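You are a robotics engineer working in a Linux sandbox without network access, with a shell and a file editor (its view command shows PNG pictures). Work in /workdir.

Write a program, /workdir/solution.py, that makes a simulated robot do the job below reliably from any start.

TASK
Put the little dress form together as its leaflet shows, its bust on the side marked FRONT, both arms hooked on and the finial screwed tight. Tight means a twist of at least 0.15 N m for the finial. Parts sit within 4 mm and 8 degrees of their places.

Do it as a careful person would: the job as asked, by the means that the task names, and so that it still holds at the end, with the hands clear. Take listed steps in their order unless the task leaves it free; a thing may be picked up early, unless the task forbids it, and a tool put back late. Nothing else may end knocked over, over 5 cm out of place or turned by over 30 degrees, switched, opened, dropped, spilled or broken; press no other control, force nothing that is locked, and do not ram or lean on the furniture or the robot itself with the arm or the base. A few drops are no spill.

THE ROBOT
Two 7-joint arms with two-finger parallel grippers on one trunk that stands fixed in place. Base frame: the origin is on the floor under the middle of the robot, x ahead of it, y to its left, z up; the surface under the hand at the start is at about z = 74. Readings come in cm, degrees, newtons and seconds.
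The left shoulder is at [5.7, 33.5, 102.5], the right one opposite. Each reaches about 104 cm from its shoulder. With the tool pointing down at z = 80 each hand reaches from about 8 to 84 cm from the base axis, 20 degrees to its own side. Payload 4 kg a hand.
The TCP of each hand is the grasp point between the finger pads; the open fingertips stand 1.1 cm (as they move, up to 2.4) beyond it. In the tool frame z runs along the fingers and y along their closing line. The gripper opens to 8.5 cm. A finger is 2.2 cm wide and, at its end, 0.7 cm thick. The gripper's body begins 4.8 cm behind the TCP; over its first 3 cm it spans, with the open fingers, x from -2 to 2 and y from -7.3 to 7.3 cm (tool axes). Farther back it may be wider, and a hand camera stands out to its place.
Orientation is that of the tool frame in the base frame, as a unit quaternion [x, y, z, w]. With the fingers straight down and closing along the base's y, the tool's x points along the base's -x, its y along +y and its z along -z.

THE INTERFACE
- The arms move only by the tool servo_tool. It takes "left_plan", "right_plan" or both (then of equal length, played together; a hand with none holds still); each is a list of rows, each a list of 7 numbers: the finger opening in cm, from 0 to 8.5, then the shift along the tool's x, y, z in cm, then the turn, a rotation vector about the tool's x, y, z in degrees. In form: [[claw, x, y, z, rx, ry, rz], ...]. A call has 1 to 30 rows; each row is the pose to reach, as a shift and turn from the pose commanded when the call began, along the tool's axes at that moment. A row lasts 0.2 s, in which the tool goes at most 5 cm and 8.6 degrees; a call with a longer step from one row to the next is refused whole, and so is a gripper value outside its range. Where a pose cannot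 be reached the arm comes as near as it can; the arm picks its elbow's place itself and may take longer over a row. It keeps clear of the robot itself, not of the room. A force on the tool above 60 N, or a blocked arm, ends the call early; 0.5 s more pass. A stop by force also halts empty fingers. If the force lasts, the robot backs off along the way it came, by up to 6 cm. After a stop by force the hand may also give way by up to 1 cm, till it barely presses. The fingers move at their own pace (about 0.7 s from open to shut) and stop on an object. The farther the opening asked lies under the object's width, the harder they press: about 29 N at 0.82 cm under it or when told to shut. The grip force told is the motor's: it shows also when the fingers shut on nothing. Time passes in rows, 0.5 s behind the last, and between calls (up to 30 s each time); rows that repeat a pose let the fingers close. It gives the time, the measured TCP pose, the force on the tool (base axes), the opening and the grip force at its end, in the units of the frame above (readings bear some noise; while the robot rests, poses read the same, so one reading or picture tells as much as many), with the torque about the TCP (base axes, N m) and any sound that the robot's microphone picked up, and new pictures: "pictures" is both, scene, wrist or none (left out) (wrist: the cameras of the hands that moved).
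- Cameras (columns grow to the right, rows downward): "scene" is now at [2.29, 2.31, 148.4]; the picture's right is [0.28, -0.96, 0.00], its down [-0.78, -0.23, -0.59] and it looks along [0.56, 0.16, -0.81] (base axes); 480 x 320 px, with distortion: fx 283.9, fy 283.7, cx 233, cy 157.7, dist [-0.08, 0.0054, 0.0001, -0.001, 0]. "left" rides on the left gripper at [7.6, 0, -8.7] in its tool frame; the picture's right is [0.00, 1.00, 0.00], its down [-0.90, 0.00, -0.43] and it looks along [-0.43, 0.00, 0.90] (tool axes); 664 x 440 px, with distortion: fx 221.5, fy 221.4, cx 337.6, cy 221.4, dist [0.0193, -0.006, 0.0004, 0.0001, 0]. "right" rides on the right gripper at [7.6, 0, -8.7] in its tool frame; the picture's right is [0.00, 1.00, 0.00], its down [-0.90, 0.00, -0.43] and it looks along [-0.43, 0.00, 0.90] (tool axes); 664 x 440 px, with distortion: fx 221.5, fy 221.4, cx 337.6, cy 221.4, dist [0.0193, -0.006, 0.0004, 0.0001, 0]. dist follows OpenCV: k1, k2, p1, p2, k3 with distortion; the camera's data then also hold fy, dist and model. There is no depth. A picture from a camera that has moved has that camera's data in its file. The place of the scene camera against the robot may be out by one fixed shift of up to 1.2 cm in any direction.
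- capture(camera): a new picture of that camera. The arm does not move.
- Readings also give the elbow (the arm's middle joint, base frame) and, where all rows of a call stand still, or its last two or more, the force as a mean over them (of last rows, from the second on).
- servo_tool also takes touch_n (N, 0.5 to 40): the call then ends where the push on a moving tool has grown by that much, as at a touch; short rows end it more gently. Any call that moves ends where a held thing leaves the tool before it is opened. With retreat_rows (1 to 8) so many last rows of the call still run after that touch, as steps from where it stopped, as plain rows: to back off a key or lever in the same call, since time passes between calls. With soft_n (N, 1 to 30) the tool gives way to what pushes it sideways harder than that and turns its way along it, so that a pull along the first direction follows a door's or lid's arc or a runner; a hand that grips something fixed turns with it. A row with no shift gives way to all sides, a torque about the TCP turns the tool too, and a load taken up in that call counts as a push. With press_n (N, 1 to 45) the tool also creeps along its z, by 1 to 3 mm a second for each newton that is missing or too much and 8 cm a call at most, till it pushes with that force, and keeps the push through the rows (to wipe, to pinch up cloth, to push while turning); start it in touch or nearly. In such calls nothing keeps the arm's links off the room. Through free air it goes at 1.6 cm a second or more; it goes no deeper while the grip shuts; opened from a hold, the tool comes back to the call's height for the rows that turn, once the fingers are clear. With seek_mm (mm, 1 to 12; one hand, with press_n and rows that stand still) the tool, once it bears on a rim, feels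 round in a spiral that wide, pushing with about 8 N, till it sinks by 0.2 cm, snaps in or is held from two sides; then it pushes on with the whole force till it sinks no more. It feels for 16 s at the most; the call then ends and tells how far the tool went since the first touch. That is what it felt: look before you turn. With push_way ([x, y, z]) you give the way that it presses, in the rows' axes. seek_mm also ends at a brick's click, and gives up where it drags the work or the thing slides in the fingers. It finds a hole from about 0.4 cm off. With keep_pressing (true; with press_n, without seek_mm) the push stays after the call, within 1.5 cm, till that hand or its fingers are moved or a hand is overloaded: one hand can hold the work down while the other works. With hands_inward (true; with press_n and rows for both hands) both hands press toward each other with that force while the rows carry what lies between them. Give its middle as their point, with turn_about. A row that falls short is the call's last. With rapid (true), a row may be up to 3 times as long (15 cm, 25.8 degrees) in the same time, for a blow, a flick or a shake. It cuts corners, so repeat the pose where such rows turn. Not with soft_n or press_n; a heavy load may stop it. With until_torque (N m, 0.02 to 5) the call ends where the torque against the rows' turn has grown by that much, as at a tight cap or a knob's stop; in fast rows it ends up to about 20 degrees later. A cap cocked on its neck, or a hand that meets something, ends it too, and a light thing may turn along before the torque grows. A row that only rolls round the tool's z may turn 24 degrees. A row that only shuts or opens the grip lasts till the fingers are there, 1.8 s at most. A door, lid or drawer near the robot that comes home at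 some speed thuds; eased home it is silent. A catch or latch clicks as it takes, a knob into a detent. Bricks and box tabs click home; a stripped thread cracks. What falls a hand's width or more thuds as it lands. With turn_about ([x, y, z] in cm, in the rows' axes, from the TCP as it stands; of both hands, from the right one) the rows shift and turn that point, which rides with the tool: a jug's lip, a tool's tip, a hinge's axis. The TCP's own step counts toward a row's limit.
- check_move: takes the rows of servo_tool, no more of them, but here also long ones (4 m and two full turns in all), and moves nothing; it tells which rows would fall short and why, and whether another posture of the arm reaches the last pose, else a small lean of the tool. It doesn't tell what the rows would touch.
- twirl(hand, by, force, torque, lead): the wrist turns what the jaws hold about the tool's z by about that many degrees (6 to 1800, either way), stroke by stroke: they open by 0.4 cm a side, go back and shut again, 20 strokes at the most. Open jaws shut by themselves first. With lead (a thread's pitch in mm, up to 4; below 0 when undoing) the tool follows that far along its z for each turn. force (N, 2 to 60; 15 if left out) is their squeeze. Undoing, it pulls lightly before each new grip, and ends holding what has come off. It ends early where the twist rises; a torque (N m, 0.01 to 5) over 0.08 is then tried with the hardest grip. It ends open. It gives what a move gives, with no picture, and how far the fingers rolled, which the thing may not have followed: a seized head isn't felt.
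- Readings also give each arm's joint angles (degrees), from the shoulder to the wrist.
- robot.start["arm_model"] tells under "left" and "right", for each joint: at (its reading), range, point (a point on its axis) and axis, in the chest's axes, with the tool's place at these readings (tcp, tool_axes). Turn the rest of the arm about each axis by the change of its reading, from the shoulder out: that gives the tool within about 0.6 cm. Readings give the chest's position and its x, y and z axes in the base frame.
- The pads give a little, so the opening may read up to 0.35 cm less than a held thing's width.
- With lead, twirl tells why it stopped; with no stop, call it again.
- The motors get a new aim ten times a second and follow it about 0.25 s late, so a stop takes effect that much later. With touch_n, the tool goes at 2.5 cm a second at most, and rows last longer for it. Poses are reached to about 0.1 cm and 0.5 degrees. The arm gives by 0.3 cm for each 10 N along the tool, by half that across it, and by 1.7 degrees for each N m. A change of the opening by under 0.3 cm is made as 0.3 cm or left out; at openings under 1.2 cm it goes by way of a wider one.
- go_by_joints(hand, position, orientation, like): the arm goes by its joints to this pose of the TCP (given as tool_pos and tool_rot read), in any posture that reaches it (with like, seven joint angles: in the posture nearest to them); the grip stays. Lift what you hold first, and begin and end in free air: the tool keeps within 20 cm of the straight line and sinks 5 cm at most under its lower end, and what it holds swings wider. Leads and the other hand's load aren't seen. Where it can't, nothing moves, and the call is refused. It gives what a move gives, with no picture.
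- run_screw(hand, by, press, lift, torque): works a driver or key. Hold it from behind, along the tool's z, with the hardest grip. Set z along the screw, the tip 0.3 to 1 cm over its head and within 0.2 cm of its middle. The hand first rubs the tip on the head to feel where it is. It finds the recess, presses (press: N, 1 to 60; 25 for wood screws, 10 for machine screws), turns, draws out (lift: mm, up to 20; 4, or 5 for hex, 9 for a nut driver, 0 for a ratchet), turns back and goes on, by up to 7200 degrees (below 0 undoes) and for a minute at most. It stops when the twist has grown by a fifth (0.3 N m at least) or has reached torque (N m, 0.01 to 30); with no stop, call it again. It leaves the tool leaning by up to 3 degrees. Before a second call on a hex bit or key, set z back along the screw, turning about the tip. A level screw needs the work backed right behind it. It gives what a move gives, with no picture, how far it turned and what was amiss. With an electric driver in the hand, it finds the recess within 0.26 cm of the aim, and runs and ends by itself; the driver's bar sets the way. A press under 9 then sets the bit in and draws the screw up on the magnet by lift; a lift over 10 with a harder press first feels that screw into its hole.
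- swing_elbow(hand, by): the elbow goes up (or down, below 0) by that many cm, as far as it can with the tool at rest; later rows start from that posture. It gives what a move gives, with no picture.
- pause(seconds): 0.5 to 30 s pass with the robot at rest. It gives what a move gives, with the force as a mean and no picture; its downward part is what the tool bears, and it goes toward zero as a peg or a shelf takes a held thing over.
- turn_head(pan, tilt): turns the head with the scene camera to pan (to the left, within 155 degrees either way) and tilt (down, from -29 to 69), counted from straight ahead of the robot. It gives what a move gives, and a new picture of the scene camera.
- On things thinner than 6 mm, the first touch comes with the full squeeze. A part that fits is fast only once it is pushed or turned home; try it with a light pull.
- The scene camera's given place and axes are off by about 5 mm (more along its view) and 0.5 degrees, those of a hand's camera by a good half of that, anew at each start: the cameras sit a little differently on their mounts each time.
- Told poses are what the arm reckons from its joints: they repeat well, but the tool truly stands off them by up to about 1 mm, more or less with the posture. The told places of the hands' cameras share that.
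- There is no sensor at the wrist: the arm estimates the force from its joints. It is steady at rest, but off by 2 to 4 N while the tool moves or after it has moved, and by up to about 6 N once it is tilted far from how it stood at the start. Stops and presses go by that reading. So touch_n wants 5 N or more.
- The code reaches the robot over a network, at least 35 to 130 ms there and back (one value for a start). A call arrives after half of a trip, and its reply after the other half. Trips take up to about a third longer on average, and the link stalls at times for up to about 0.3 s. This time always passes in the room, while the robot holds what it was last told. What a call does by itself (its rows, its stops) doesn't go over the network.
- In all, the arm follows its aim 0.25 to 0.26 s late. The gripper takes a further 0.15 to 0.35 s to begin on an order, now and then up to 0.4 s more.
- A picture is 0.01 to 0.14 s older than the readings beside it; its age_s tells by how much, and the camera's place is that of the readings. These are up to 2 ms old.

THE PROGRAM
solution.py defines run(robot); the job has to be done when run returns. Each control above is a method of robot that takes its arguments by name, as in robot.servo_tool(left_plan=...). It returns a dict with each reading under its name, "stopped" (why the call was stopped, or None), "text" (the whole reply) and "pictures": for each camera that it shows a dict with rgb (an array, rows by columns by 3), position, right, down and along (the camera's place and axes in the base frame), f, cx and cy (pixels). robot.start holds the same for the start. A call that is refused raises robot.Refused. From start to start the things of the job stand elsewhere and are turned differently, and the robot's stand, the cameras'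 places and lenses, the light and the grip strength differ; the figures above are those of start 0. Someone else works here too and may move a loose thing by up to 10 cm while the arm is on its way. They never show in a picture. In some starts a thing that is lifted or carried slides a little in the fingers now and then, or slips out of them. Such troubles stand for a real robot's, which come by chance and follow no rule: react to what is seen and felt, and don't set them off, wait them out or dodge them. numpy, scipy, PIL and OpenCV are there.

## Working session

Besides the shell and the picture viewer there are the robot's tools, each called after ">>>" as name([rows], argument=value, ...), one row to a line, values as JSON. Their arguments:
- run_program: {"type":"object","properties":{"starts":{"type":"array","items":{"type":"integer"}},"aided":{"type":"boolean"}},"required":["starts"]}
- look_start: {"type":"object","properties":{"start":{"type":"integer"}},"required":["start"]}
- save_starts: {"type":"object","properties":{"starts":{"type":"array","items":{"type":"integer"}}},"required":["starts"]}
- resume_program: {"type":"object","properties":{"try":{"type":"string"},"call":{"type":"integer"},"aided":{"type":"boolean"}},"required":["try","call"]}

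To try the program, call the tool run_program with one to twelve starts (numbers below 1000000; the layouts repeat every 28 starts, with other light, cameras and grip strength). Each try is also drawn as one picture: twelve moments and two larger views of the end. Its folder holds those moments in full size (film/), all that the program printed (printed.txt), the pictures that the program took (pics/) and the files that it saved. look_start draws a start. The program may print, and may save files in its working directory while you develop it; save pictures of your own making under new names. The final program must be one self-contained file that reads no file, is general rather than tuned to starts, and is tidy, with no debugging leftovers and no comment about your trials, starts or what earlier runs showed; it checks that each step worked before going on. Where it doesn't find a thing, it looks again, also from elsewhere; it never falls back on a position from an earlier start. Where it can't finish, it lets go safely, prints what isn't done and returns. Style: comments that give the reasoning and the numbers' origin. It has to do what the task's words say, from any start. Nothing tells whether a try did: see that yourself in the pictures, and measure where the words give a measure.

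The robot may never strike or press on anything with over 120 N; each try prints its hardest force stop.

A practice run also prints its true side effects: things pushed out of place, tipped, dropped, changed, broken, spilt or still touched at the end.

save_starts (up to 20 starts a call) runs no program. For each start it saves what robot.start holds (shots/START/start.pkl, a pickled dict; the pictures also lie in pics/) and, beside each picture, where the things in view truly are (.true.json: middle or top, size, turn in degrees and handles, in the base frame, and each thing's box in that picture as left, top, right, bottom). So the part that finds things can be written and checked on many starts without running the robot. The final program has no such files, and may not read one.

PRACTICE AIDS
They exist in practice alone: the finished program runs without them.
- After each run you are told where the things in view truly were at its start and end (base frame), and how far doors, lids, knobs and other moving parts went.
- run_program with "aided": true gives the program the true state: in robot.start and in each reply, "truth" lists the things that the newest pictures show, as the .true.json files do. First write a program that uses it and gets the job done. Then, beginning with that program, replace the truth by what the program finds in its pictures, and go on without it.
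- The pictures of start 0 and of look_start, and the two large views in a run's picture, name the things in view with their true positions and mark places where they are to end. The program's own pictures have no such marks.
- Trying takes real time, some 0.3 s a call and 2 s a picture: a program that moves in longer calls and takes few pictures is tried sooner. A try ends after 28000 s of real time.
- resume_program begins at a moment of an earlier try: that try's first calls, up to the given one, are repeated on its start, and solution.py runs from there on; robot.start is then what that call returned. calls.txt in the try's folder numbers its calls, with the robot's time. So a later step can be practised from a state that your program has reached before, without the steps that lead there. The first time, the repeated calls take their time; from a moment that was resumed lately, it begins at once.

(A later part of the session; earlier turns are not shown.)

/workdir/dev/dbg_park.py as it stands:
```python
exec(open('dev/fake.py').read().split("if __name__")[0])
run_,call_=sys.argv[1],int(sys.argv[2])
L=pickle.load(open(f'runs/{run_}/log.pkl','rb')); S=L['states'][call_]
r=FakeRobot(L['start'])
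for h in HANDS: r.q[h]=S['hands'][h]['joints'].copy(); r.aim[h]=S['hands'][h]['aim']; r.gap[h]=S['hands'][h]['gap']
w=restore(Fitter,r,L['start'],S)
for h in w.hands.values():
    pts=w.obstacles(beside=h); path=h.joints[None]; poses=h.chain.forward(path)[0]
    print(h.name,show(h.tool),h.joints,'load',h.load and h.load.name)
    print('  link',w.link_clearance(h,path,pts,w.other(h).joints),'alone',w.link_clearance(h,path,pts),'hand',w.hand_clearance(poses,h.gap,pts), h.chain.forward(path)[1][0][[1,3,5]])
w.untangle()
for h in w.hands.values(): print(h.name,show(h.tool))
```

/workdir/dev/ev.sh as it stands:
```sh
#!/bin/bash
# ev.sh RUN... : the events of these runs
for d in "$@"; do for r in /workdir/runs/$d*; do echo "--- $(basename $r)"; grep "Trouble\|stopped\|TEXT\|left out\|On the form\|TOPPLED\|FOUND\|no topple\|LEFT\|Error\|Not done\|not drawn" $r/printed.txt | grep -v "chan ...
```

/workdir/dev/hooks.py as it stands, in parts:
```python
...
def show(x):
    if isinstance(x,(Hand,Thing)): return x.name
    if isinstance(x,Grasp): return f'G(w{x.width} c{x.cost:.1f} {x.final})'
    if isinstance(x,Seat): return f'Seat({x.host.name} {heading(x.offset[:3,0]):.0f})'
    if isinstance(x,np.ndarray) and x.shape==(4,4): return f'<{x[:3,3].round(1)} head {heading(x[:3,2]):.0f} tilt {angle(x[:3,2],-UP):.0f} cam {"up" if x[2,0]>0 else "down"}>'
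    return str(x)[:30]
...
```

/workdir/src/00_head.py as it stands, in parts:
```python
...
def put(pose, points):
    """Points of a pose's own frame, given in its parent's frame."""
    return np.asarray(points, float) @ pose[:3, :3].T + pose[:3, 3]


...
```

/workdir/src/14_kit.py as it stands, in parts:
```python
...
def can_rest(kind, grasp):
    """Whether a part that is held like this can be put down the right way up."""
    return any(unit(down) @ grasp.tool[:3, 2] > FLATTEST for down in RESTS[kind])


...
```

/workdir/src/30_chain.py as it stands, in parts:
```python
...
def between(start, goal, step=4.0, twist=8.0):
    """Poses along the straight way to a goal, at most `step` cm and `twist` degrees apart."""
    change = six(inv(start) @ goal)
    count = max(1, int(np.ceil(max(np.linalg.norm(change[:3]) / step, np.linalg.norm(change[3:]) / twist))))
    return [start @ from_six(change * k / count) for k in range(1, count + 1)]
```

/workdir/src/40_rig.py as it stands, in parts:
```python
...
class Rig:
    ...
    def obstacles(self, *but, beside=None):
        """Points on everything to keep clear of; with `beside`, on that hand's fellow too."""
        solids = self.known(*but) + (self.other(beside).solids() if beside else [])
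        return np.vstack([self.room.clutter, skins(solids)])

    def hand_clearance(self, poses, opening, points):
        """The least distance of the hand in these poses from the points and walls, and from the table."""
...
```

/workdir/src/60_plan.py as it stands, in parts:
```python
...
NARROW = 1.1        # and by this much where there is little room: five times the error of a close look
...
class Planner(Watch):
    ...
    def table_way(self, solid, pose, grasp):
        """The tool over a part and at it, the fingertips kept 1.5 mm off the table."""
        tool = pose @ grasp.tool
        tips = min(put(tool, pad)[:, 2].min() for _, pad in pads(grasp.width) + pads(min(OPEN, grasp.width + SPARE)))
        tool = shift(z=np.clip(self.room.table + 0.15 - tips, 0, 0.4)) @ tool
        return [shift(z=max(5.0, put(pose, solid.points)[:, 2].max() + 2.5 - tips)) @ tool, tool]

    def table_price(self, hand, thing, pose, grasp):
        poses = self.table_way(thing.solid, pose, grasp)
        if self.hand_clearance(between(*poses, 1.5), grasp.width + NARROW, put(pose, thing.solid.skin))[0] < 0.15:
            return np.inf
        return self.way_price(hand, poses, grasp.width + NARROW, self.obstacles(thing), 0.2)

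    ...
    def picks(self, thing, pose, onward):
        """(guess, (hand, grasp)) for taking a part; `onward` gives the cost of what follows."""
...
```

>>> run_program(starts=[17,19,22,23,24,27], aided=true)

```text
start 17: the program ran to its end; ended at 963 s after 314 calls; force stops 0; side effects: none; picture: runs/027_start17/film.png
truly, at the start (base frame, cm): square pole middle [68.3, 11.8, 75.4], turned 12.0 degrees; hip section middle [47.0, -5.7, 76.3], turned 1.0 degrees; waist section middle [56.3, 2.5, 75.3], turned -149.0 degrees; bust section middle [75.7, -12.9, 78.0], turned 170.0 degrees; padded arm middle [55.6, -20.6, 74.7], turned -82.0 degrees; padded arm middle [52.5, -30.4, 74.7], turned -81.0 degrees; neck cap middle [50.3, 13.2, 74.5], turned 46.0 degrees; finial middle [72.3, -29.0, 75.4], turned 62.0 degrees; dress form foot middle [63.5, -10.0, 75.3], turned -90.0 degrees; pole holder middle [74.2, 12.8, 75.1], turned -89.0 degrees; broken gear middle [59.5, -50.5, 74.6], turned -90.0 degrees
truly, at the end (base frame, cm): square pole middle [68.3, 11.8, 75.4], turned 12.0 degrees; hip section middle [47.0, -5.7, 76.3], turned 1.0 degrees; waist section middle [56.3, 2.5, 75.3], turned -149.0 degrees; bust section middle [75.7, -12.9, 78.0], turned 170.0 degrees; padded arm middle [55.6, -20.6, 74.7], turned -82.0 degrees; padded arm middle [52.5, -30.4, 74.7], turned -81.0 degrees; neck cap middle [50.3, 13.2, 74.5], turned 46.0 degrees; finial middle [51.0, 28.0, 75.2], turned 89.0 degrees; pole holder middle [74.2, 12.8, 75.1], turned -89.0 degrees; dress form foot middle [63.5, -10.0, 75.3], turned -90.0 degrees; broken gear middle [59.5, -50.5, 74.6], turned -90.0 degrees
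rue yaw 12.0 tilt 94
  [280|v57] recheck finial: sup 0.79/49 ch [-0.01 -0.02 -0.   -0.    0.57  0.12] [51.05 28.02 75.25] tilt 80.9 yaw -179.9 | err [0.05 0.02 0.05] true yaw 89.0 tilt 87
== state 280: finial
[280 t=844 cpu=1524] pick finial left G(w2.45 c1.5 False)
[281 t=875 cpu=1524] go_to left <[50.7 28.  82. ] head 0 tilt 6 cam up>
  [284|v58] recheck pole: sup 0.00/0 ch [0. 0. 0. 0. 0. 0.] [68.3  11.89 75.33] tilt 94.6 yaw -168.6 | err [ 0.    0.09 -0.07] true yaw 12.0 tilt 94
  [284|v58] recheck finial: sup 0.78/48 ch [ 0.    0.   -0.    0.    0.22  0.07] [51.04 28.02 75.24] tilt 81.1 yaw -179.8 | err [0.04 0.02 0.04] true yaw 89.0 tilt 87
  [290|v59] in hand finial: sup 0.64/61 ch [-0.01  0.02 -0.04  0.32  0.74  0.02] [51.03 28.01 80.2 ] tilt 82.0 yaw -180.0 | err [-0.07  0.01  0.  ] true yaw 88.0 tilt 87
== state 290: finial
[290 t=889 cpu=1527] put_down left <[52.4 28.  75. ] head 180 tilt 100 cam down>
[290 t=889 cpu=1527] go_to left <[50.7 28.  82. ] head 1 tilt 5 cam up>
  [297|v60] recheck pole: sup 0.00/0 ch [0. 0. 0. 0. 0. 0.] [68.3  11.89 75.33] tilt 94.6 yaw -168.6 | err [ 0.    0.09 -0.07] true yaw 12.0 tilt 94
  [297|v60] recheck finial: sup 0.76/48 ch [ 0.01 -0.   -0.    0.   -0.04 -0.39] [51.04 28.02 75.25] tilt 80.3 yaw 179.6 | err [0.04 0.02 0.05] true yaw 88.0 tilt 87
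== state 297: finial
[297 t=904 cpu=1559] pick finial left G(w2.45 c1.5 False)
[298 t=935 cpu=1559] go_to left <[50.7 28.  82. ] head -0 tilt 5 cam up>
  [301|v61] recheck pole: sup 0.00/0 ch [0. 0. 0. 0. 0. 0.] [68.3  11.89 75.33] tilt 94.6 yaw -168.6 | err [ 0.    0.09 -0.07] true yaw 12.0 tilt 94
  [301|v61] recheck finial: sup 0.82/48 ch [ 0.02 -0.01 -0.    0.    0.12 -0.43] [51.02 28.02 75.24] tilt 80.4 yaw 179.2 | err [0.02 0.02 0.04] true yaw 88.0 tilt 87
  [307|v62] in hand finial: sup 0.69/55 ch [-0.02  0.01  0.04  0.23  0.55  0.01] [51.03 28.08 80.29] tilt 81.3 yaw 178.9 | err [0.03 0.08 0.09] true yaw 87.0 tilt 87
== state 307: finial
[307 t=948 cpu=1562] put_down left <[52.4 28.  75. ] head 180 tilt 100 cam down>
[307 t=948 cpu=1562] go_to left <[50.7 28.  82. ] head 1 tilt 5 cam up>
  [314|v63] recheck pole: sup 0.00/0 ch [0. 0. 0. 0. 0. 0.] [68.3  11.89 75.33] tilt 94.6 yaw -168.6 | err [ 0.    0.09 -0.07] true yaw 12.0 tilt 94
  [314|v63] recheck finial: sup 0.82/48 ch [-0.02 -0.03 -0.    0.    0.33 -0.44] [51.01 28.06 75.25] tilt 80.7 yaw 179.5 | err [0.01 0.06 0.05] true yaw 89.0 tilt 87
LEFT finial
END t 962.8 cpu 1562.2500306390002
== end state 314

start 19: the program ran to its end; ended at 492 s after 209 calls; force stops 0; side effects: none; picture: runs/027_start19/film.png
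truly, at the start (base frame, cm): square pole middle [74.6, -6.1, 75.3], turned 162.0 degrees; hip section middle [66.7, 35.5, 76.3], turned -103.0 degrees; waist section middle [75.7, 12.6, 75.3], turned 43.0 degrees; bust section middle [73.2, -27.4, 78.0], turned 118.0 degrees; padded arm middle [58.2, -11.9, 74.7], turned -64.0 degrees; padded arm middle [60.4, -24.1, 74.7], turned -80.0 degrees; neck cap middle [44.9, 1.8, 74.5], turned -107.0 degrees; finial middle [64.0, -29.9, 75.4], turned -172.0 degrees; broken gear middle [59.5, -40.5, 74.6], turned -90.0 degrees; pole holder middle [69.5, 25.0, 75.1], turned -90.0 degrees; crank middle [66.5, -54.2, 81.7], turned -90.0 degrees; dress form foot middle [63.5, 0.0, 75.3], turned -90.0 degrees; drive gear middle [66.5, -55.5, 78.3], turned -90.0 degrees; bridge plate middle [66.5, -59.1, 77.6], turned -90.0 degrees; thumb nut middle [66.5, -60.3, 78.7], turned -90.0 degrees
truly, at the end (base frame, cm): bust section middle [73.2, -27.4, 78.0], turned 118.0 degrees; padded arm middle [58.2, -11.9, 74.7], turned -64.0 degrees; padded arm middle [60.4, -24.1, 74.7], turned -80.0 degrees; neck cap middle [44.9, 1.8, 74.5], turned -107.0 degrees; finial middle [53.4, -31.7, 75.4], turned -20.0 degrees; broken gear middle [59.5, -40.5, 74.6], turned -90.0 degrees; dress form foot middle [63.5, 0.0, 75.3], turned -90.0 degrees; crank middle [66.5, -54.2, 81.7], turned -90.0 degrees; drive gear middle [66.5, -55.5, 78.3], turned -90.0 degrees; bridge plate middle [66.5, -59.1, 77.6], turned -90.0 degrees; thumb nut middle [66.5, -60.3, 78.7], turned -90.0 degrees; idler gear middle [66.5, -60.3, 76.4], turned -90.0 degrees; winding cone middle [66.5, -64.3, 84.4], turned -90.0 degrees
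05  0.02  0.05] true yaw 48.0 tilt 87
  [163|v35] recheck cap: sup 0.00/0 ch [0. 0. 0. 0. 0. 0.] [44.95  1.74 74.35] tilt 0.0 yaw -0.0 | err [ 0.05 -0.06 -0.15] true yaw -107.0 tilt 0
  [169|v36] in hand finial: sup 0.87/51 ch [ 0.11 -0.    0.02  0.03 -0.19  0.  ] [ 47.46 -18.43  80.21] tilt 85.4 yaw 128.6 | err [-0.04  0.07  0.01] true yaw 48.0 tilt 87
== state 169: finial
[169 t=409 cpu=178] put_down left <[ 44. -28.  74.] head 0 tilt 180 cam down>
[169 t=409 cpu=178] go_to left <[ 42.3 -28.   82.3] head -0 tilt 40 cam down>
  [177|v37] recheck finial: sup 0.76/52 ch [ 0.08  0.01 -0.   -0.    0.   -0.  ] [ 44.13 -28.04  75.45] tilt 0.0 yaw -0.0 | err [ 0.13 -0.04  0.05] true yaw -21.0 tilt 0
== state 177: finial
[177 t=434 cpu=179] pick finial left G(w2.45 c0.0 True)
[178 t=436 cpu=179] go_to left <[ 44.1 -27.6  82.3] head -90 tilt 15 cam up>
[178 t=436 cpu=179] park right [[ 48.07  59.78 -15.25  53.65 
  [184|v38] recheck arm 1: sup 0.00/0 ch [0. 0. 0. 0. 0. 0.] [ 58.3  -11.96  74.66] tilt 87.8 yaw -82.7 | err [ 0.1  -0.06 -0.04] true yaw -64.0 tilt 88
  [184|v38] recheck finial: sup 0.65/40 ch [-0.09  0.03 -0.    0.   -0.    0.  ] [ 44.04 -28.01  75.45] tilt 0.0 yaw -0.0 | err [ 0.04 -0.01  0.05] true yaw -21.0 tilt 0
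  [190|v39] in hand finial: sup 0.74/51 ch [ 0.06  0.   -0.02  0.01  0.54  0.  ] [ 44.07 -27.97  80.47] tilt 0.4 yaw -0.3 | err [-0.03  0.03 -0.03] true yaw -21.0 tilt 0
== state 190: finial
[190 t=457 cpu=180] put_down left <[ 44. -28.  74.] head 0 tilt 180 cam down>
[190 t=457 cpu=180] go_to left <[ 44.  -27.6  82.4] head -90 tilt 14 cam up>
[190 t=457 cpu=180] park right [[ 46.07  60.86 -21.72  52.81 
  [197|v40] recheck arm 1: sup 0.25/1 ch [-0.01 -0.    0.    0.01 -0.09 -0.03] [ 58.3  -11.96  74.66] tilt 87.8 yaw -83.4 | err [ 0.1  -0.06 -0.04] true yaw -64.0 tilt 88
  [197|v40] recheck finial: sup 0.65/40 ch [ 0.01 -0.01 -0.    0.    0.    0.  ] [ 44.01 -28.05  75.45] tilt 0.0 yaw 0.0 | err [0.01 0.05 0.05] true yaw -20.0 tilt 0
FOUND READY [ 44.01 -28.05  75.45] tilt 0.0 yaw 0.0 | err [0.01 0.05 0.05] true yaw -20.0 tilt 0
[197 t=470 cpu=181] pick finial left G(w2.45 c1.3 False)
[198 t=472 cpu=181] go_to left <[ 42.6 -27.3  82.3] head -30 tilt 40 cam down>
  [203|v41] recheck finial: sup 0.84/52 ch [ 0.14 -0.11  0.   -0.    0.    0.  ] [ 44.15 -28.16  75.45] tilt 0.0 yaw 0.0 | err [ 0.15 -0.06  0.05] true yaw -20.0 tilt 0
Trouble while toppling the fingers shut to 0.0 cm at the finial
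END t 492.4 cpu 181.315916802
== end state 209

start 22: the program ran to its end; ended at 564 s after 239 calls; force stops 0; side effects: none; picture: runs/027_start22/film.png
truly, at the start (base frame, cm): square pole middle [51.7, 5.0, 75.3], turned 107.0 degrees; hip section middle [71.4, 3.6, 76.3], turned -144.0 degrees; waist section middle [55.8, 21.5, 75.3], turned -106.0 degrees; bust section middle [71.9, -26.8, 78.0], turned -169.0 degrees; padded arm middle [58.2, -22.6, 74.7], turned -113.0 degrees; padded arm middle [55.9, -30.8, 74.7], turned -74.0 degrees; neck cap middle [73.5, -12.9, 74.5], turned -150.0 degrees; finial middle [53.6, -37.6, 75.4], turned -160.0 degrees; pole holder middle [69.5, 15.0, 75.1], turned -90.0 degrees; dress form foot middle [63.5, -10.0, 75.3], turned -90.0 degrees; broken gear middle [59.5, -50.5, 74.6], turned -90.0 degrees
truly, at the end (base frame, cm): square pole middle [63.5, -10.0, 86.4], turned 0.0 degrees; bust section middle [71.9, -26.8, 78.0], turned -169.0 degrees; padded arm middle [58.2, -22.6, 74.7], turned -113.0 degrees; padded arm middle [55.9, -30.8, 74.7], turned -74.0 degrees; neck cap middle [73.5, -12.9, 74.5], turned -150.0 degrees; finial middle [44.1, -21.0, 75.4], turned -123.0 degrees; dress form foot middle [63.5, -10.0, 75.3], turned -90.0 degrees; broken gear middle [59.5, -50.5, 74.6], turned -90.0 degrees
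| err [-0.02 -0.02  0.04] true yaw -104.0 tilt 0
  [166|v36] in hand finial: sup 0.75/45 ch [-0.02  0.01 -0.09  0.   -0.03 -0.  ] [ 43.96 -14.06  80.33] tilt 0.3 yaw 30.0 | err [-0.04 -0.06 -0.07] true yaw -104.0 tilt 0
[166 t=390 cpu=170] go_to left <[ 44.7 -12.7  81.6] head -120 tilt 45 cam down>
TOPPLED finial (1, 0, -0.17) at [ 44.   -14.    75.25]
== state 173: finial
[173 t=404 cpu=170] find_lost
[174 t=405 cpu=170] go_to left <[ 41.  36. 105.] head 90 tilt 0 cam down>
[178 t=416 cpu=170] go_to left <[ 57.  22. 101.] head 0 tilt 30 cam up>
[182 t=426 cpu=171] go_to left <[43. 24. 99.] head 180 tilt 0 cam down>
[185 t=430 cpu=171] park left
[187 t=433 cpu=171] go_to right <[ 41. -36. 105.] head -90 tilt 0 cam down>
[190 t=435 cpu=171] go_to right <[ 58. -43. 103.] head 0 tilt 25 cam up>
[193 t=441 cpu=172] go_to right <[ 57. -22. 101.] head 0 tilt 30 cam up>
[196 t=446 cpu=172] go_to right <[ 43. -24.  99.] head -180 tilt 0 cam down>
[199 t=450 cpu=172] park right
[201 t=473 cpu=192] go_to right <[ 44.  -13.9  82.5] head 75 tilt 25 cam down>
[205 t=479 cpu=192] go_to right <[ 44.  -13.9  82.5] head 0 tilt 25 cam down>
[210 t=490 cpu=192] go_to right <[ 44.  -13.9  82.5] head -75 tilt 15 cam down>
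[214 t=496 cpu=193] go_to right <[ 44.  -13.9  82.5] head -180 tilt 0 cam down>
[217 t=503 cpu=193] park right
   FOUND finial [ 44.05 -13.85  75.27] tilt 76.7 yaw 59.3 | err [-0.05 -0.05  0.07] true yaw -40.0 tilt 76 [ 0.97 -0.   -0.23]
[219 t=507 cpu=214] pick finial left G(w2.45 c0.6 True)
[220 t=529 cpu=214] go_to left <[ 44.9 -12.4  81.5] head -121 tilt 53 cam down>
  [224|v48] recheck finial: sup 0.91/50 ch [-0.07 -0.04 -0.01  0.   -0.59  0.  ] [ 44.06 -13.93  75.26] tilt 76.1 yaw 59.3 | err [-0.04 -0.13  0.06] true yaw -40.0 tilt 76
  [230|v49] in hand finial: sup 0.86/40 ch [ 0.03  0.   -0.02 -0.   -0.12 -0.01] [ 44.01 -13.97  80.3 ] tilt 76.3 yaw 59.4 | err [-0.09 -0.17  0.1 ] true yaw -39.0 tilt 76
== state 230: finial
[230 t=545 cpu=215] put_down left <[ 44. -21.  74.] head 0 tilt 180 cam down>
[230 t=545 cpu=215] go_to left <[ 43.2 -21.   82.4] head 0 tilt 24 cam up>
[230 t=545 cpu=215] park right [[ 58.9   53.22 -13.18  71.45 
  [239|v50] recheck finial: sup 0.93/38 ch [ 0.03 -0.03 -0.    0.    0.   -0.  ] [ 43.99 -20.97  75.45] tilt 0.0 yaw -0.0 | err [-0.11  0.03  0.05] true yaw -123.0 tilt 0
FOUND READY [ 43.99 -20.97  75.45] tilt 0.0 yaw -0.0 | err [-0.11  0.03  0.05] true yaw -123.0 tilt 0
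END t 564.0 cpu 216.22781197700002
== end state 239

start 23: the program ran to its end; ended at 379 s after 172 calls; force stops 0; side effects: none; picture: runs/027_start23/film.png
truly, at the start (base frame, cm): square pole middle [53.4, 6.8, 75.3], turned -4.0 degrees; hip section middle [54.4, 32.2, 76.3], turned 28.0 degrees; waist section middle [75.7, 11.4, 75.3], turned 19.0 degrees; bust section middle [81.5, -26.2, 78.0], turned 146.0 degrees; padded arm middle [53.4, -9.2, 74.7], turned -80.0 degrees; padded arm middle [60.2, -16.6, 74.7], turned -110.0 degrees; neck cap middle [66.5, 18.1, 74.5], turned -86.0 degrees; finial middle [69.9, -29.3, 75.4], turned -110.0 degrees; broken gear middle [64.5, -40.5, 74.6], turned -90.0 degrees; pole holder middle [74.5, 25.0, 75.1], turned -90.0 degrees; dress form foot middle [68.5, 0.0, 75.3], turned -90.0 degrees
truly, at the end (base frame, cm): square pole middle [68.5, 0.0, 86.4], turned 90.0 degrees; hip section middle [54.4, 32.2, 76.3], turned 28.0 degrees; waist section middle [75.7, 11.4, 75.3], turned 19.0 degrees; bust section middle [81.5, -26.2, 78.0], turned 146.0 degrees; padded arm middle [53.4, -9.2, 74.7], turned -80.0 degrees; padded arm middle [60.2, -16.6, 74.7], turned -110.0 degrees; neck cap middle [66.5, 18.1, 74.5], turned -86.0 degrees; finial middle [54.9, -19.7, 75.6], turned -133.0 degrees; broken gear middle [64.5, -40.5, 74.6], turned -90.0 degrees; crank middle [71.5, -54.1, 81.7], turned -90.0 degrees; dress form foot middle [68.5, 0.0, 75.3], turned -90.0 degrees; drive gear middle [71.5, -55.5, 78.3], turned -90.0 degrees; bridge plate middle [71.5, -59.1, 77.6], turned -90.0 degrees; thumb nut middle [71.5, -60.3, 78.7], turned -90.0 degrees
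d -180 tilt 0 cam down>
[118 t=242 cpu=120] park right
[121 t=266 cpu=139] go_to left <[37.9  9.9 82.5] head -75 tilt 25 cam down>
[125 t=273 cpu=139] go_to left <[37.9  9.9 82.5] head 0 tilt 25 cam down>
[130 t=284 cpu=139] go_to left <[37.9  9.9 82.5] head 75 tilt 15 cam down>
[133 t=290 cpu=139] go_to left <[37.9  9.9 82.5] head 180 tilt 0 cam down>
[136 t=296 cpu=140] park left
   FOUND finial [37.94  9.79 75.29] tilt 76.6 yaw 6.7 | err [ 0.04 -0.01  0.09] true yaw 38.0 tilt 75 [ 0.97  0.   -0.23]
[138 t=300 cpu=162] pick finial left G(w2.45 c0.6 True)
[139 t=323 cpu=162] go_to left <[39.6 10.2 82.1] head -165 tilt 54 cam down>
  [143|v32] recheck arm 2: sup 0.00/0 ch [0. 0. 0. 0. 0. 0.] [53.48 -9.17 74.64] tilt 88.2 yaw -96.7 | err [ 0.08  0.03 -0.06] true yaw -80.0 tilt 88
  [143|v32] recheck finial: sup 0.94/51 ch [ 0.06  0.06 -0.03  0.   -1.24 -0.05] [37.99  9.85 75.26] tilt 75.3 yaw 6.7 | err [0.09 0.05 0.06] true yaw 38.0 tilt 75
  [149|v33] in hand finial: sup 0.74/44 ch [-0.03  0.08 -0.09  0.15 -0.4  -0.13] [37.88  9.73 80.52] tilt 75.9 yaw 6.5 | err [-0.02  0.03  0.02] true yaw 47.0 tilt 77
== state 149: finial
[149 t=341 cpu=163] put_down left <[ 44. -28.  74.] head 0 tilt 180 cam down>
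[149 t=341 cpu=163] go_to left <[ 42.8 -27.7  82.5] head -15 tilt 24 cam up>
[149 t=341 cpu=163] park right [[ 61.06  57.09 -13.1   62.35 
  [160|v34] recheck finial: sup 0.93/38 ch [ 0.04  0.01 -0.    0.    0.    0.  ] [ 44.07 -27.97  75.45] tilt 0.0 yaw 0.0 | err [0.17 0.03 0.05] true yaw 14.0 tilt 0
FOUND READY [ 44.07 -27.97  75.45] tilt 0.0 yaw 0.0 | err [0.17 0.03 0.05] true yaw 14.0 tilt 0
[160 t=361 cpu=164] pick finial left G(w2.45 c1.5 False)
[161 t=362 cpu=164] go_to left <[ 43.1 -28.   82. ] head 0 tilt 35 cam up>
  [164|v35] recheck finial: sup 0.93/39 ch [-0.01 -0.   -0.   -0.   -0.    0.  ] [ 44.06 -27.98  75.44] tilt 0.0 yaw 0.0 | err [0.16 0.02 0.04] true yaw 14.0 tilt 0
  [170|v36] in hand finial: sup 0.82/41 ch [-0.02  0.   -0.08  0.   -0.04 -0.01] [ 44.11 -28.01  80.34] tilt 0.3 yaw -0.1 | err [ 0.11 -0.01 -0.16] true yaw 13.0 tilt 1
[170 t=376 cpu=164] go_to left <[ 44.  -26.5  81.6] head -90 tilt 45 cam down>
  [172] go_by_joints stopped: stopped (left hand): the held thing left the tool; the commanded pose is now the measured one {'left': array([ 1.5,  1.7, -2. ]), 'right': array([-0.4, -0.3, -0.9])}
  [172] TEXT heard: thud
Trouble while toppling the finial has slipped out of the left hand
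END t 379.3 cpu 164.948838169
== end state 172

start 24: the program ran to its end; ended at 609 s after 263 calls; force stops 0; side effects: none; picture: runs/027_start24/film.png
truly, at the start (base frame, cm): square pole middle [50.1, 12.0, 75.3], turned -110.0 degrees; hip section middle [43.2, -3.3, 76.3], turned 176.0 degrees; waist section middle [46.5, -11.6, 75.3], turned 105.0 degrees; bust section middle [70.1, -23.6, 78.0], turned -61.0 degrees; padded arm middle [52.1, -20.9, 74.7], turned -75.0 degrees; padded arm middle [56.6, -32.3, 74.7], turned -121.0 degrees; neck cap middle [64.5, 7.0, 74.5], turned -40.0 degrees; finial middle [74.5, -36.7, 75.4], turned -69.0 degrees; pole holder middle [69.5, 15.0, 75.1], turned -90.0 degrees; dress form foot middle [63.5, -10.0, 75.3], turned -90.0 degrees
truly, at the end (base frame, cm): hip section middle [43.2, -3.3, 76.3], turned 176.0 degrees; waist section middle [46.5, -11.6, 75.3], turned 105.0 degrees; padded arm middle [52.1, -20.9, 74.7], turned -75.0 degrees; padded arm middle [56.6, -32.3, 74.7], turned -121.0 degrees; neck cap middle [64.5, 7.0, 74.5], turned -40.0 degrees; finial middle [44.1, 13.9, 75.4], turned -65.0 degrees; pole holder middle [69.5, 15.0, 75.1], turned -90.0 degrees; dress form foot middle [63.5, -10.0, 75.3], turned -90.0 degrees
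45 ch [-0.02 -0.   -0.03 -0.   -0.05  0.  ] [44.06 13.98 80.41] tilt 0.3 yaw 0.4 | err [-0.04 -0.02 -0.09] true yaw -43.0 tilt 0
[190 t=430 cpu=180] go_to right <[42.7 14.8 82.1] head -30 tilt 40 cam down>
TOPPLED finial (1, 0, -0.17) at [44.   14.   75.25]
== state 195: finial
[195 t=445 cpu=180] find_lost
[196 t=446 cpu=180] go_to left <[ 41.  36. 105.] head 90 tilt 0 cam down>
[199 t=453 cpu=181] go_to left <[ 57.  22. 101.] head 0 tilt 30 cam up>
[203 t=462 cpu=181] go_to left <[43. 24. 99.] head 180 tilt 0 cam down>
[203 t=462 cpu=181] park right [[ -1.31  14.4  -18.46 101.58 
[209 t=472 cpu=181] park left
[211 t=476 cpu=181] go_to right <[ 41. -36. 105.] head -90 tilt 0 cam down>
[214 t=478 cpu=182] go_to right <[ 58. -43. 103.] head 0 tilt 25 cam up>
[217 t=485 cpu=182] go_to right <[ 57. -22. 101.] head 0 tilt 30 cam up>
[220 t=489 cpu=182] go_to right <[ 43. -24.  99.] head -180 tilt 0 cam down>
[223 t=493 cpu=182] park right
[225 t=515 cpu=201] go_to left <[42.9 14.  82.3] head -75 tilt 25 cam down>
[229 t=521 cpu=202] go_to left <[42.9 14.  82.3] head 0 tilt 25 cam down>
[234 t=532 cpu=202] go_to left <[42.9 14.  82.3] head 75 tilt 15 cam down>
[238 t=539 cpu=202] go_to left <[42.9 14.  82.3] head 180 tilt 0 cam down>
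[241 t=545 cpu=202] park left
   FOUND finial [42.97 14.01 75.24] tilt 78.2 yaw 148.7 | err [0.07 0.01 0.04] true yaw 71.0 tilt 75 [ 0.98  0.01 -0.2 ]
[243 t=549 cpu=223] pick finial right G(w2.45 c0.6 True)
[244 t=571 cpu=223] go_to right <[41.4 14.7 82.1] head -22 tilt 55 cam down>
  [249|v53] recheck finial: sup 0.87/52 ch [ 0.    0.09 -0.   -0.   -0.86  0.04] [42.92 13.94 75.23] tilt 77.3 yaw 148.9 | err [ 0.02 -0.06  0.03] true yaw 71.0 tilt 75
  [255|v54] in hand finial: sup 0.71/45 ch [ 0.15  0.09 -0.01  0.2  -0.29 -0.15] [43.05 14.   80.69] tilt 77.7 yaw 147.7 | err [-0.05  0.    0.09] true yaw 70.0 tilt 76
== state 255: finial
[255 t=590 cpu=224] put_down right <[44. 14. 74.] head 0 tilt 180 cam down>
[255 t=590 cpu=224] go_to right <[43.  14.3 82.5] head -14 tilt 24 cam up>
  [263|v55] recheck finial: sup 0.93/39 ch [ 0.01 -0.02 -0.    0.    0.   -0.  ] [44.06 13.97 75.45] tilt 0.0 yaw -0.0 | err [-0.04  0.07  0.05] true yaw -65.0 tilt 0
  [263|v55] recheck cap: sup 0.00/0 ch [0. 0. 0. 0. 0. 0.] [64.5   7.02 74.45] tilt 0.0 yaw -0.0 | err [ 0.    0.02 -0.05] true yaw -40.0 tilt 0
FOUND READY [44.06 13.97 75.45] tilt 0.0 yaw -0.0 | err [-0.04  0.07  0.05] true yaw -65.0 tilt 0
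END t 609.0 cpu 224.76797948
== end state 263

start 27: the program ran to its end; ended at 686 s after 287 calls; force stops 0; side effects: none; picture: runs/027_start27/film.png
truly, at the start (base frame, cm): square pole middle [74.7, 25.5, 75.3], turned -115.0 degrees; hip section middle [54.8, -12.9, 76.3], turned -178.0 degrees; waist section middle [61.4, 6.8, 75.3], turned -159.0 degrees; bust section middle [77.3, -23.1, 78.0], turned 52.0 degrees; padded arm middle [62.6, -21.9, 74.7], turned -86.0 degrees; padded arm middle [55.9, -30.1, 74.7], turned -113.0 degrees; neck cap middle [69.3, 4.1, 74.5], turned -21.0 degrees; finial middle [69.0, -39.9, 75.4], turned -142.0 degrees; pole holder middle [74.5, 15.0, 75.1], turned -90.0 degrees; dress form foot middle [68.5, -10.0, 75.3], turned -90.0 degrees
truly, at the end (base frame, cm): square pole middle [68.5, -10.0, 86.4], turned 90.0 degrees; hip section middle [54.8, -12.9, 76.3], turned -178.0 degrees; waist section middle [61.4, 6.8, 75.3], turned -159.0 degrees; bust section middle [77.3, -23.1, 78.0], turned 52.0 degrees; padded arm middle [62.6, -21.9, 74.7], turned -86.0 degrees; padded arm middle [55.9, -30.1, 74.7], turned -113.0 degrees; neck cap middle [69.3, 4.1, 74.5], turned -21.0 degrees; finial middle [44.1, 0.0, 75.4], turned 60.0 degrees; dress form foot middle [68.5, -10.0, 75.3], turned -90.0 degrees; pole holder middle [74.5, 15.0, 75.1], turned -90.0 degrees
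] head -180 tilt 0 cam down>
[228 t=524 cpu=183] park right
[230 t=545 cpu=202] go_to right <[ 35.7 -15.   82.5] head 75 tilt 25 cam down>
[234 t=551 cpu=202] go_to right <[ 35.7 -15.   88.5] head 0 tilt 25 cam down>
[239 t=562 cpu=202] go_to right <[ 35.7 -15.   82.5] head -75 tilt 15 cam down>
[242 t=566 cpu=203] go_to right <[ 35.7 -15.   82.5] head -180 tilt 0 cam down>
[245 t=572 cpu=203] park right
   FOUND finial [ 35.81 -15.08  75.23] tilt 83.3 yaw 40.4 | err [0.01 0.02 0.03] true yaw 128.0 tilt 87 [ 0.99 -0.   -0.12]
[247 t=577 cpu=235] pick finial left G(w2.45 c1.3 False)
[248 t=608 cpu=235] go_to left <[ 37.1 -14.   82. ] head -140 tilt 43 cam up>
  [252|v51] recheck hip: sup 0.00/0 ch [0. 0. 0. 0. 0. 0.] [ 54.8  -12.81  76.23] tilt 0.0 yaw 91.5 | err [-0.    0.09 -0.07] true yaw -178.0 tilt 0
  [252|v51] recheck finial: sup 0.78/48 ch [ 0.06  0.04 -0.    0.    0.91  0.01] [ 35.83 -15.01  75.22] tilt 84.2 yaw 40.5 | err [0.03 0.09 0.02] true yaw 128.0 tilt 87
  [258|v52] in hand finial: sup 0.87/51 ch [ 0.1  -0.   -0.04 -0.02 -0.04 -0.  ] [ 35.87 -15.08  80.18] tilt 84.2 yaw 41.3 | err [ 0.07  0.02 -0.12] true yaw 127.0 tilt 87
== state 258: finial
[258 t=627 cpu=239] put_down left <[44.  0. 74.] head 0 tilt 180 cam down>
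[258 t=627 cpu=239] go_to left <[42.5 -0.8 82.3] head 30 tilt 40 cam down>
  [266|v53] recheck finial: sup 0.78/52 ch [-0.03 -0.02 -0.01  0.   -0.   -0.  ] [44.06 -0.04 75.44] tilt 0.0 yaw 30.0 | err [0.16 0.06 0.04] true yaw 90.0 tilt 0
== state 266: finial
[266 t=649 cpu=240] pick finial right G(w2.45 c0.0 True)
[267 t=651 cpu=240] go_to right <[43.7 -0.3 82.3] head 30 tilt 15 cam up>
[267 t=651 cpu=241] park left [[ 18.73  39.61 -35.94 108.74 
  [274|v54] recheck finial: sup 0.68/38 ch [-0.14 -0.05 -0.   -0.    0.    0.  ] [43.92 -0.1  75.44] tilt 0.0 yaw 30.0 | err [0.02 0.   0.04] true yaw 90.0 tilt 0
  [280|v55] in hand finial: sup 0.89/44 ch [ 0.01 -0.01  0.   -0.01  0.59 -0.02] [43.91 -0.02 80.47] tilt 0.6 yaw 30.0 | err [ 0.01 -0.02 -0.03] true yaw 89.0 tilt 0
== state 280: finial
[280 t=673 cpu=242] put_down right <[44.  0. 74.] head 0 tilt 180 cam down>
[280 t=673 cpu=242] go_to right <[43.6 -0.  82.3] head -0 tilt 14 cam up>
  [287|v56] recheck finial: sup 0.73/38 ch [ 0.  0. -0. -0.  0.  0.] [44.06  0.02 75.45] tilt 0.0 yaw 0.0 | err [-0.04  0.02  0.05] true yaw 60.0 tilt 0
FOUND READY [44.06  0.02 75.45] tilt 0.0 yaw 0.0 | err [-0.04  0.02  0.05] true yaw 60.0 tilt 0
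END t 686.3 cpu 241.962895391
== end state 287
```

```bash
cd /workdir; sed -n 15,50p runs/027_start17/printed.txt | cut -c1-170; N=10 W=170 dev/ev.sh 027_start{19,22,23,24,27}; cat > /tmp/d.py <<'E'
import sys; sys.argv=['x','027_start17','30']
exec(open('dev/dbg_park.py').read().split('for h in w.hands.values():\n')[0])
thing=w.things['pole']
P=sorted(w.picks(thing,thing.pose,lambda *a:0),key=lambda p:p[0]); print(len(P),thing.middle)
for g,(h,gr) in P:
    poses=w.table_way(thing.solid,thing.pose,gr); line=between(*poses,1.5); c=w.hand_clearance(line,gr.width+NARROW,w.obstacles(thing))
    if gr.width>1.1 or c[1]>-0.1: print(f'{g:.1f}',h.name,show(gr),show(poses[1]),can_rest('pole',gr),'self %.2f'%w.hand_clearance(line,gr.width+NARROW,put(thing.pose,thing.solid.skin))[0],np.round(c,2),w.table_price(h,thing,thing.pose,gr))
E
python3 /tmp/d.py
```

```text
pole [68.3  11.89 75.33] tilt 94.6 yaw -168.6 | err [ 0.    0.09 -0.07] true yaw 12.0 tilt 94
arm 1 [ 55.61 -20.54  74.8 ] tilt 88.0 yaw -98.7 | err [0.01 0.06 0.1 ] true yaw -82.0 tilt 88
arm 2 [ 52.46 -30.36  74.79] tilt 88.1 yaw -97.5 | err [-0.04  0.04  0.09] true yaw -81.0 tilt 88
finial [ 72.29 -28.88  75.43] tilt 0.0 yaw 0.0 | err [-0.01  0.12  0.03] true yaw 62.0 tilt 0
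cap [50.28 13.18 74.55] tilt 0.0 yaw 0.0 | err [-0.02 -0.02  0.05] true yaw 46.0 tilt 0
{'left': array([ 0.23,  0.01, -0.01, -0.11, -0.23, -0.03]), 'right': array([ 0.09,  0.38,  0.36, -0.02,  0.15,  0.31])} back [ 83.  83.  83. 100. 100.  83.  83.  83.  82.
== state 30: pole
Trouble: no way is found to take the pole.
== state 30: pole
Trouble: no way is found to take the pole.
== state 30: pole
Trouble: no way is found to take the pole.
== state 30: pole
Trouble: no way is found to take the pole.
== state 30: pole
Trouble: no way is found to take the pole.
== state 30: pole
Trouble: no way is found to take the pole.
== state 30: pole
Trouble: no way is found to take the pole.
== state 30: pole
Trouble: no way is found to take the pole.
== state 30: pole
Trouble: no way is found to take the pole.
== state 30: pole
Trouble: no way is found to take the pole.
== state 30: pole
Trouble: no way is found to take the pole.
== state 30: pole
Trouble: no way is found to take the pole.
== state 30: pole
Trouble: no way is found to take the pole.
== state 30: pole
Trouble: no way is found to take the pole.
== state 30: pole
Trouble: no way is found to take the pole.
--- 027_start19
TOPPLED finial (1, 0, -0.17) at [ 44.   -14.    75.25]
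   FOUND finial [ 47.47 -18.48  75.26] tilt 84.8 yaw 129.2 | err [-0.03  0.02  0.06] true yaw 48.0 tilt 87 [ 1.    0.   -0.09]
FOUND READY [ 44.01 -28.05  75.45] tilt 0.0 yaw 0.0 | err [0.01 0.05 0.05] true yaw -20.0 tilt 0
Trouble while toppling the fingers shut to 0.0 cm at the finial
--- 027_start22
TOPPLED finial (1, 0, -0.17) at [ 44.   -14.    75.25]
   FOUND finial [ 51.89 -15.19  75.47] tilt 0.0 yaw -0.0 | err [-0.01  0.01  0.07] true yaw -134.0 tilt 0 [-0. -0. -1.]
FOUND READY [ 44.01 -14.05  75.45] tilt 0.0 yaw 30.0 | err [ 0.01 -0.05  0.05] true yaw -104.0 tilt 0
TOPPLED finial (1, 0, -0.17) at [ 44.   -14.    75.25]
   FOUND finial [ 44.05 -13.85  75.27] tilt 76.7 yaw 59.3 | err [-0.05 -0.05  0.07] true yaw -40.0 tilt 76 [ 0.97 -0.   -0.23]
FOUND READY [ 43.99 -20.97  75.45] tilt 0.0 yaw -0.0 | err [-0.11  0.03  0.05] true yaw -123.0 tilt 0
--- 027_start23
TOPPLED finial (1, 0, -0.17) at [44.    7.   75.25]
   FOUND finial [37.94  9.79 75.29] tilt 76.6 yaw 6.7 | err [ 0.04 -0.01  0.09] true yaw 38.0 tilt 75 [ 0.97  0.   -0.23]
FOUND READY [ 44.07 -27.97  75.45] tilt 0.0 yaw 0.0 | err [0.17 0.03 0.05] true yaw 14.0 tilt 0
  [172] go_by_joints stopped: stopped (left hand): the held thing left the tool; the commanded pose is now the measured one {'left': array([ 1.5,  1.7, -2. ]), 'right': a
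  [172] TEXT heard: thud
Trouble while toppling the finial has slipped out of the left hand
--- 027_start24
Trouble: the pole has shifted in the fingers.
TOPPLED finial (1, 0, -0.17) at [44.   14.   75.25]
   FOUND finial [43.69 13.92 75.3 ] tilt 77.7 yaw -94.0 | err [-0.01  0.02  0.1 ] true yaw -170.0 tilt 75 [ 0.98  0.   -0.21]
FOUND READY [43.99 13.97 75.45] tilt 0.0 yaw -0.0 | err [-0.11  0.07  0.05] true yaw -43.0 tilt 0
TOPPLED finial (1, 0, -0.17) at [44.   14.   75.25]
   FOUND finial [42.97 14.01 75.24] tilt 78.2 yaw 148.7 | err [0.07 0.01 0.04] true yaw 71.0 tilt 75 [ 0.98  0.01 -0.2 ]
FOUND READY [44.06 13.97 75.45] tilt 0.0 yaw -0.0 | err [-0.04  0.07  0.05] true yaw -65.0 tilt 0
--- 027_start27
TOPPLED finial (1, 0, -0.17) at [44.    0.   75.25]
   FOUND finial [43.91 -0.98 75.24] tilt 84.4 yaw -173.7 | err [0.01 0.02 0.04] true yaw -58.0 tilt 87 [ 1.  -0.  -0.1]
FOUND READY [44.05  0.02 75.45] tilt 0.0 yaw 0.0 | err [0.05 0.02 0.05] true yaw 176.0 tilt 0
TOPPLED finial (1, 0, -0.17) at [ 44.   -21.    75.25]
   FOUND finial [ 35.81 -15.08  75.23] tilt 83.3 yaw 40.4 | err [0.01 0.02 0.03] true yaw 128.0 tilt 87 [ 0.99 -0.   -0.12]
FOUND READY [44.06  0.02 75.45] tilt 0.0 yaw 0.0 | err [-0.04  0.02  0.05] true yaw 60.0 tilt 0
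106 [68.3  11.89 75.33]
0.6 left G(w1.0 c0.6 False) <[66.7 13.5 76.9] head 21 tilt 45 cam up> False self -0.20 [ 0.92 -0.03] inf
0.6 left G(w1.0 c0.6 False) <[66.7 13.5 76.9] head 21 tilt 45 cam down> False self -0.20 [ 0.92 -0.03] inf
0.6 right G(w1.0 c0.6 False) <[66.7 13.5 76.9] head 21 tilt 45 cam up> False self -0.20 [ 0.92 -0.03] inf
0.6 right G(w1.0 c0.6 False) <[66.7 13.5 76.9] head 21 tilt 45 cam down> False self -0.20 [ 0.92 -0.03] inf
0.7 left G(w1.0 c0.7 False) <[67.  11.9 77. ] head -7 tilt 46 cam down> False self -0.11 [ 0.94 -0.05] inf
0.7 left G(w1.0 c0.7 False) <[67.  11.9 77. ] head -7 tilt 46 cam up> False self -0.11 [ 0.94 -0.05] inf
0.7 right G(w1.0 c0.7 False) <[67.  11.9 77. ] head -7 tilt 46 cam down> False self -0.11 [ 0.94 -0.05] inf
0.7 right G(w1.0 c0.7 False) <[67.  11.9 77. ] head -7 tilt 46 cam up> False self -0.11 [ 0.94 -0.05] inf
1.0 right G(w1.0 c1.0 True) <[66.8 12.7 77. ] head 63 tilt 58 cam up> False self -0.00 [ 0.93 -0.02] inf
1.0 left G(w1.0 c1.0 True) <[66.8 12.7 77. ] head 63 tilt 58 cam up> False self -0.00 [ 0.93 -0.02] inf
1.3 left G(w1.0 c1.3 False) <[66.5 13.9 77.1] head -7 tilt 46 cam down> False self -0.13 [1.26 0.11] inf
1.3 left G(w1.0 c1.3 False) <[66.5 13.9 77.1] head -7 tilt 46 cam up> False self -0.13 [1.26 0.11] inf
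1.3 left G(w1.0 c1.3 False) <[66.7 13.1 77.1] head 47 tilt 51 cam down> False self -0.13 [1.11 0.  ] inf
1.3 left G(w1.0 c1.3 False) <[66.7 13.1 77.1] head 47 tilt 51 cam up> False self -0.13 [1.11 0.  ] inf
1.3 right G(w1.0 c1.3 False) <[66.5 13.9 77.1] head -7 tilt 46 cam down> False self -0.13 [1.26 0.11] inf
1.3 right G(w1.0 c1.3 False) <[66.5 13.9 77.1] head -7 tilt 46 cam up> False self -0.13 [1.26 0.11] inf
1.3 right G(w1.0 c1.3 False) <[66.7 13.1 77.1] head 47 tilt 51 cam down> False self -0.13 [1.11 0.  ] inf
1.3 right G(w1.0 c1.3 False) <[66.7 13.1 77.1] head 47 tilt 51 cam up> False self -0.13 [1.11 0.  ] inf
1.3 left G(w1.0 c1.3 False) <[66.8 12.8 77. ] head -32 tilt 54 cam down> False self -0.02 [ 0.93 -0.08] inf
1.3 left G(w1.0 c1.3 False) <[66.8 12.8 77. ] head -32 tilt 54 cam up> False self -0.02 [ 0.93 -0.08] inf
1.8 left G(w1.0 c1.8 True) <[66.6 13.3 77.1] head 49 tilt 51 cam up> False self -0.09 [1.08 0.02] inf
1.8 right G(w1.0 c1.8 True) <[66.6 13.3 77.1] head 49 tilt 51 cam up> False self -0.09 [1.08 0.02] inf
1.9 right G(w1.0 c1.9 False) <[67.  12.2 76.9] head 68 tilt 61 cam down> False self -0.03 [ 1.01 -0.06] inf
1.9 right G(w1.0 c1.9 False) <[67.  12.2 76.9] head 68 tilt 61 cam up> False self -0.03 [ 1.01 -0.06] inf
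2.0 left G(w1.0 c1.9 False) <[66.3 14.8 77.1] head -32 tilt 54 cam down> False self -0.02 [1.35 0.08] inf
2.0 left G(w1.0 c1.9 False) <[66.3 14.8 77.1] head -32 tilt 54 cam up> False self -0.02 [1.35 0.08] inf
2.4 left G(w1.0 c1.9 False) <[67.  12.2 76.9] head 68 tilt 61 cam down> False self -0.03 [ 1.01 -0.06] inf
2.5 left G(w1.0 c1.9 False) <[67.  12.2 76.9] head 68 tilt 61 cam up> False self -0.03 [ 1.01 -0.06] inf
2.8 right G(w1.0 c1.3 False) <[66.8 12.8 77. ] head -32 tilt 54 cam down> False self -0.02 [ 0.93 -0.08] inf
2.8 right G(w1.0 c1.3 False) <[66.8 12.8 77. ] head -32 tilt 54 cam up> False self -0.02 [ 0.93 -0.08] inf
5.0 left G(w1.2 c5.0 False) <[66.8 14.5 77.2] head 27 tilt 23 cam up> False self 0.39 [1.   0.34] 1.1402461918252542
5.0 left G(w1.2 c5.0 False) <[66.8 14.5 77.2] head 27 tilt 23 cam down> False self 0.39 [1.   0.34] 1.1402461918252629
5.0 left G(w1.2 c5.0 False) <[67.6 11.7 77.2] head 27 tilt 23 cam up> False self 0.32 [0.4  0.26] 3.5037488557404854
5.0 left G(w1.2 c5.0 False) <[67.6 11.7 77.2] head 27 tilt 23 cam down> False self 0.32 [0.4  0.26] 3.5037488557404854
5.0 left G(w1.2 c5.0 False) <[66.8 14.5 77.2] head 27 tilt 23 cam up> False self 0.39 [1.   0.34] 1.1402461918252713
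5.0 left G(w1.2 c5.0 False) <[66.8 14.5 77.2] head 27 tilt 23 cam down> False self 0.39 [1.   0.34] 1.1402461918252713
5.0 left G(w1.2 c5.0 False) <[67.6 11.7 77.2] head 27 tilt 23 cam up> False self 0.32 [0.4  0.26] 3.5037488557404854
5.0 left G(w1.2 c5.0 False) <[67.6 11.7 77.2] head 27 tilt 23 cam down> False self 0.32 [0.4  0.26] 3.5037488557404854
5.0 right G(w1.2 c5.0 False) <[66.8 14.5 77.2] head 27 tilt 23 cam up> False self 0.39 [1.   0.34] 1.1402461918252542
5.0 right G(w1.2 c5.0 False) <[66.8 14.5 77.2] head 27 tilt 23 cam down> False self 0.39 [1.   0.34] 1.1402461918252629
5.0 right G(w1.2 c5.0 False) <[67.6 11.7 77.2] head 27 tilt 23 cam up> False self 0.32 [0.4  0.26] 3.5037488557404854
5.0 right G(w1.2 c5.0 False) <[67.6 11.7 77.2] head 27 tilt 23 cam down> False self 0.32 [0.4  0.26] 3.5037488557404854
5.0 right G(w1.2 c5.0 False) <[66.8 14.5 77.2] head 27 tilt 23 cam up> False self 0.39 [1.   0.34] 1.1402461918252713
5.0 right G(w1.2 c5.0 False) <[66.8 14.5 77.2] head 27 tilt 23 cam down> False self 0.39 [1.   0.34] 1.1402461918252713
5.0 right G(w1.2 c5.0 False) <[67.6 11.7 77.2] head 27 tilt 23 cam up> False self 0.32 [0.4  0.26] 3.5037488557404854
5.0 right G(w1.2 c5.0 False) <[67.6 11.7 77.2] head 27 tilt 23 cam down> False self 0.32 [0.4  0.26] 3.5037488557404854
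```

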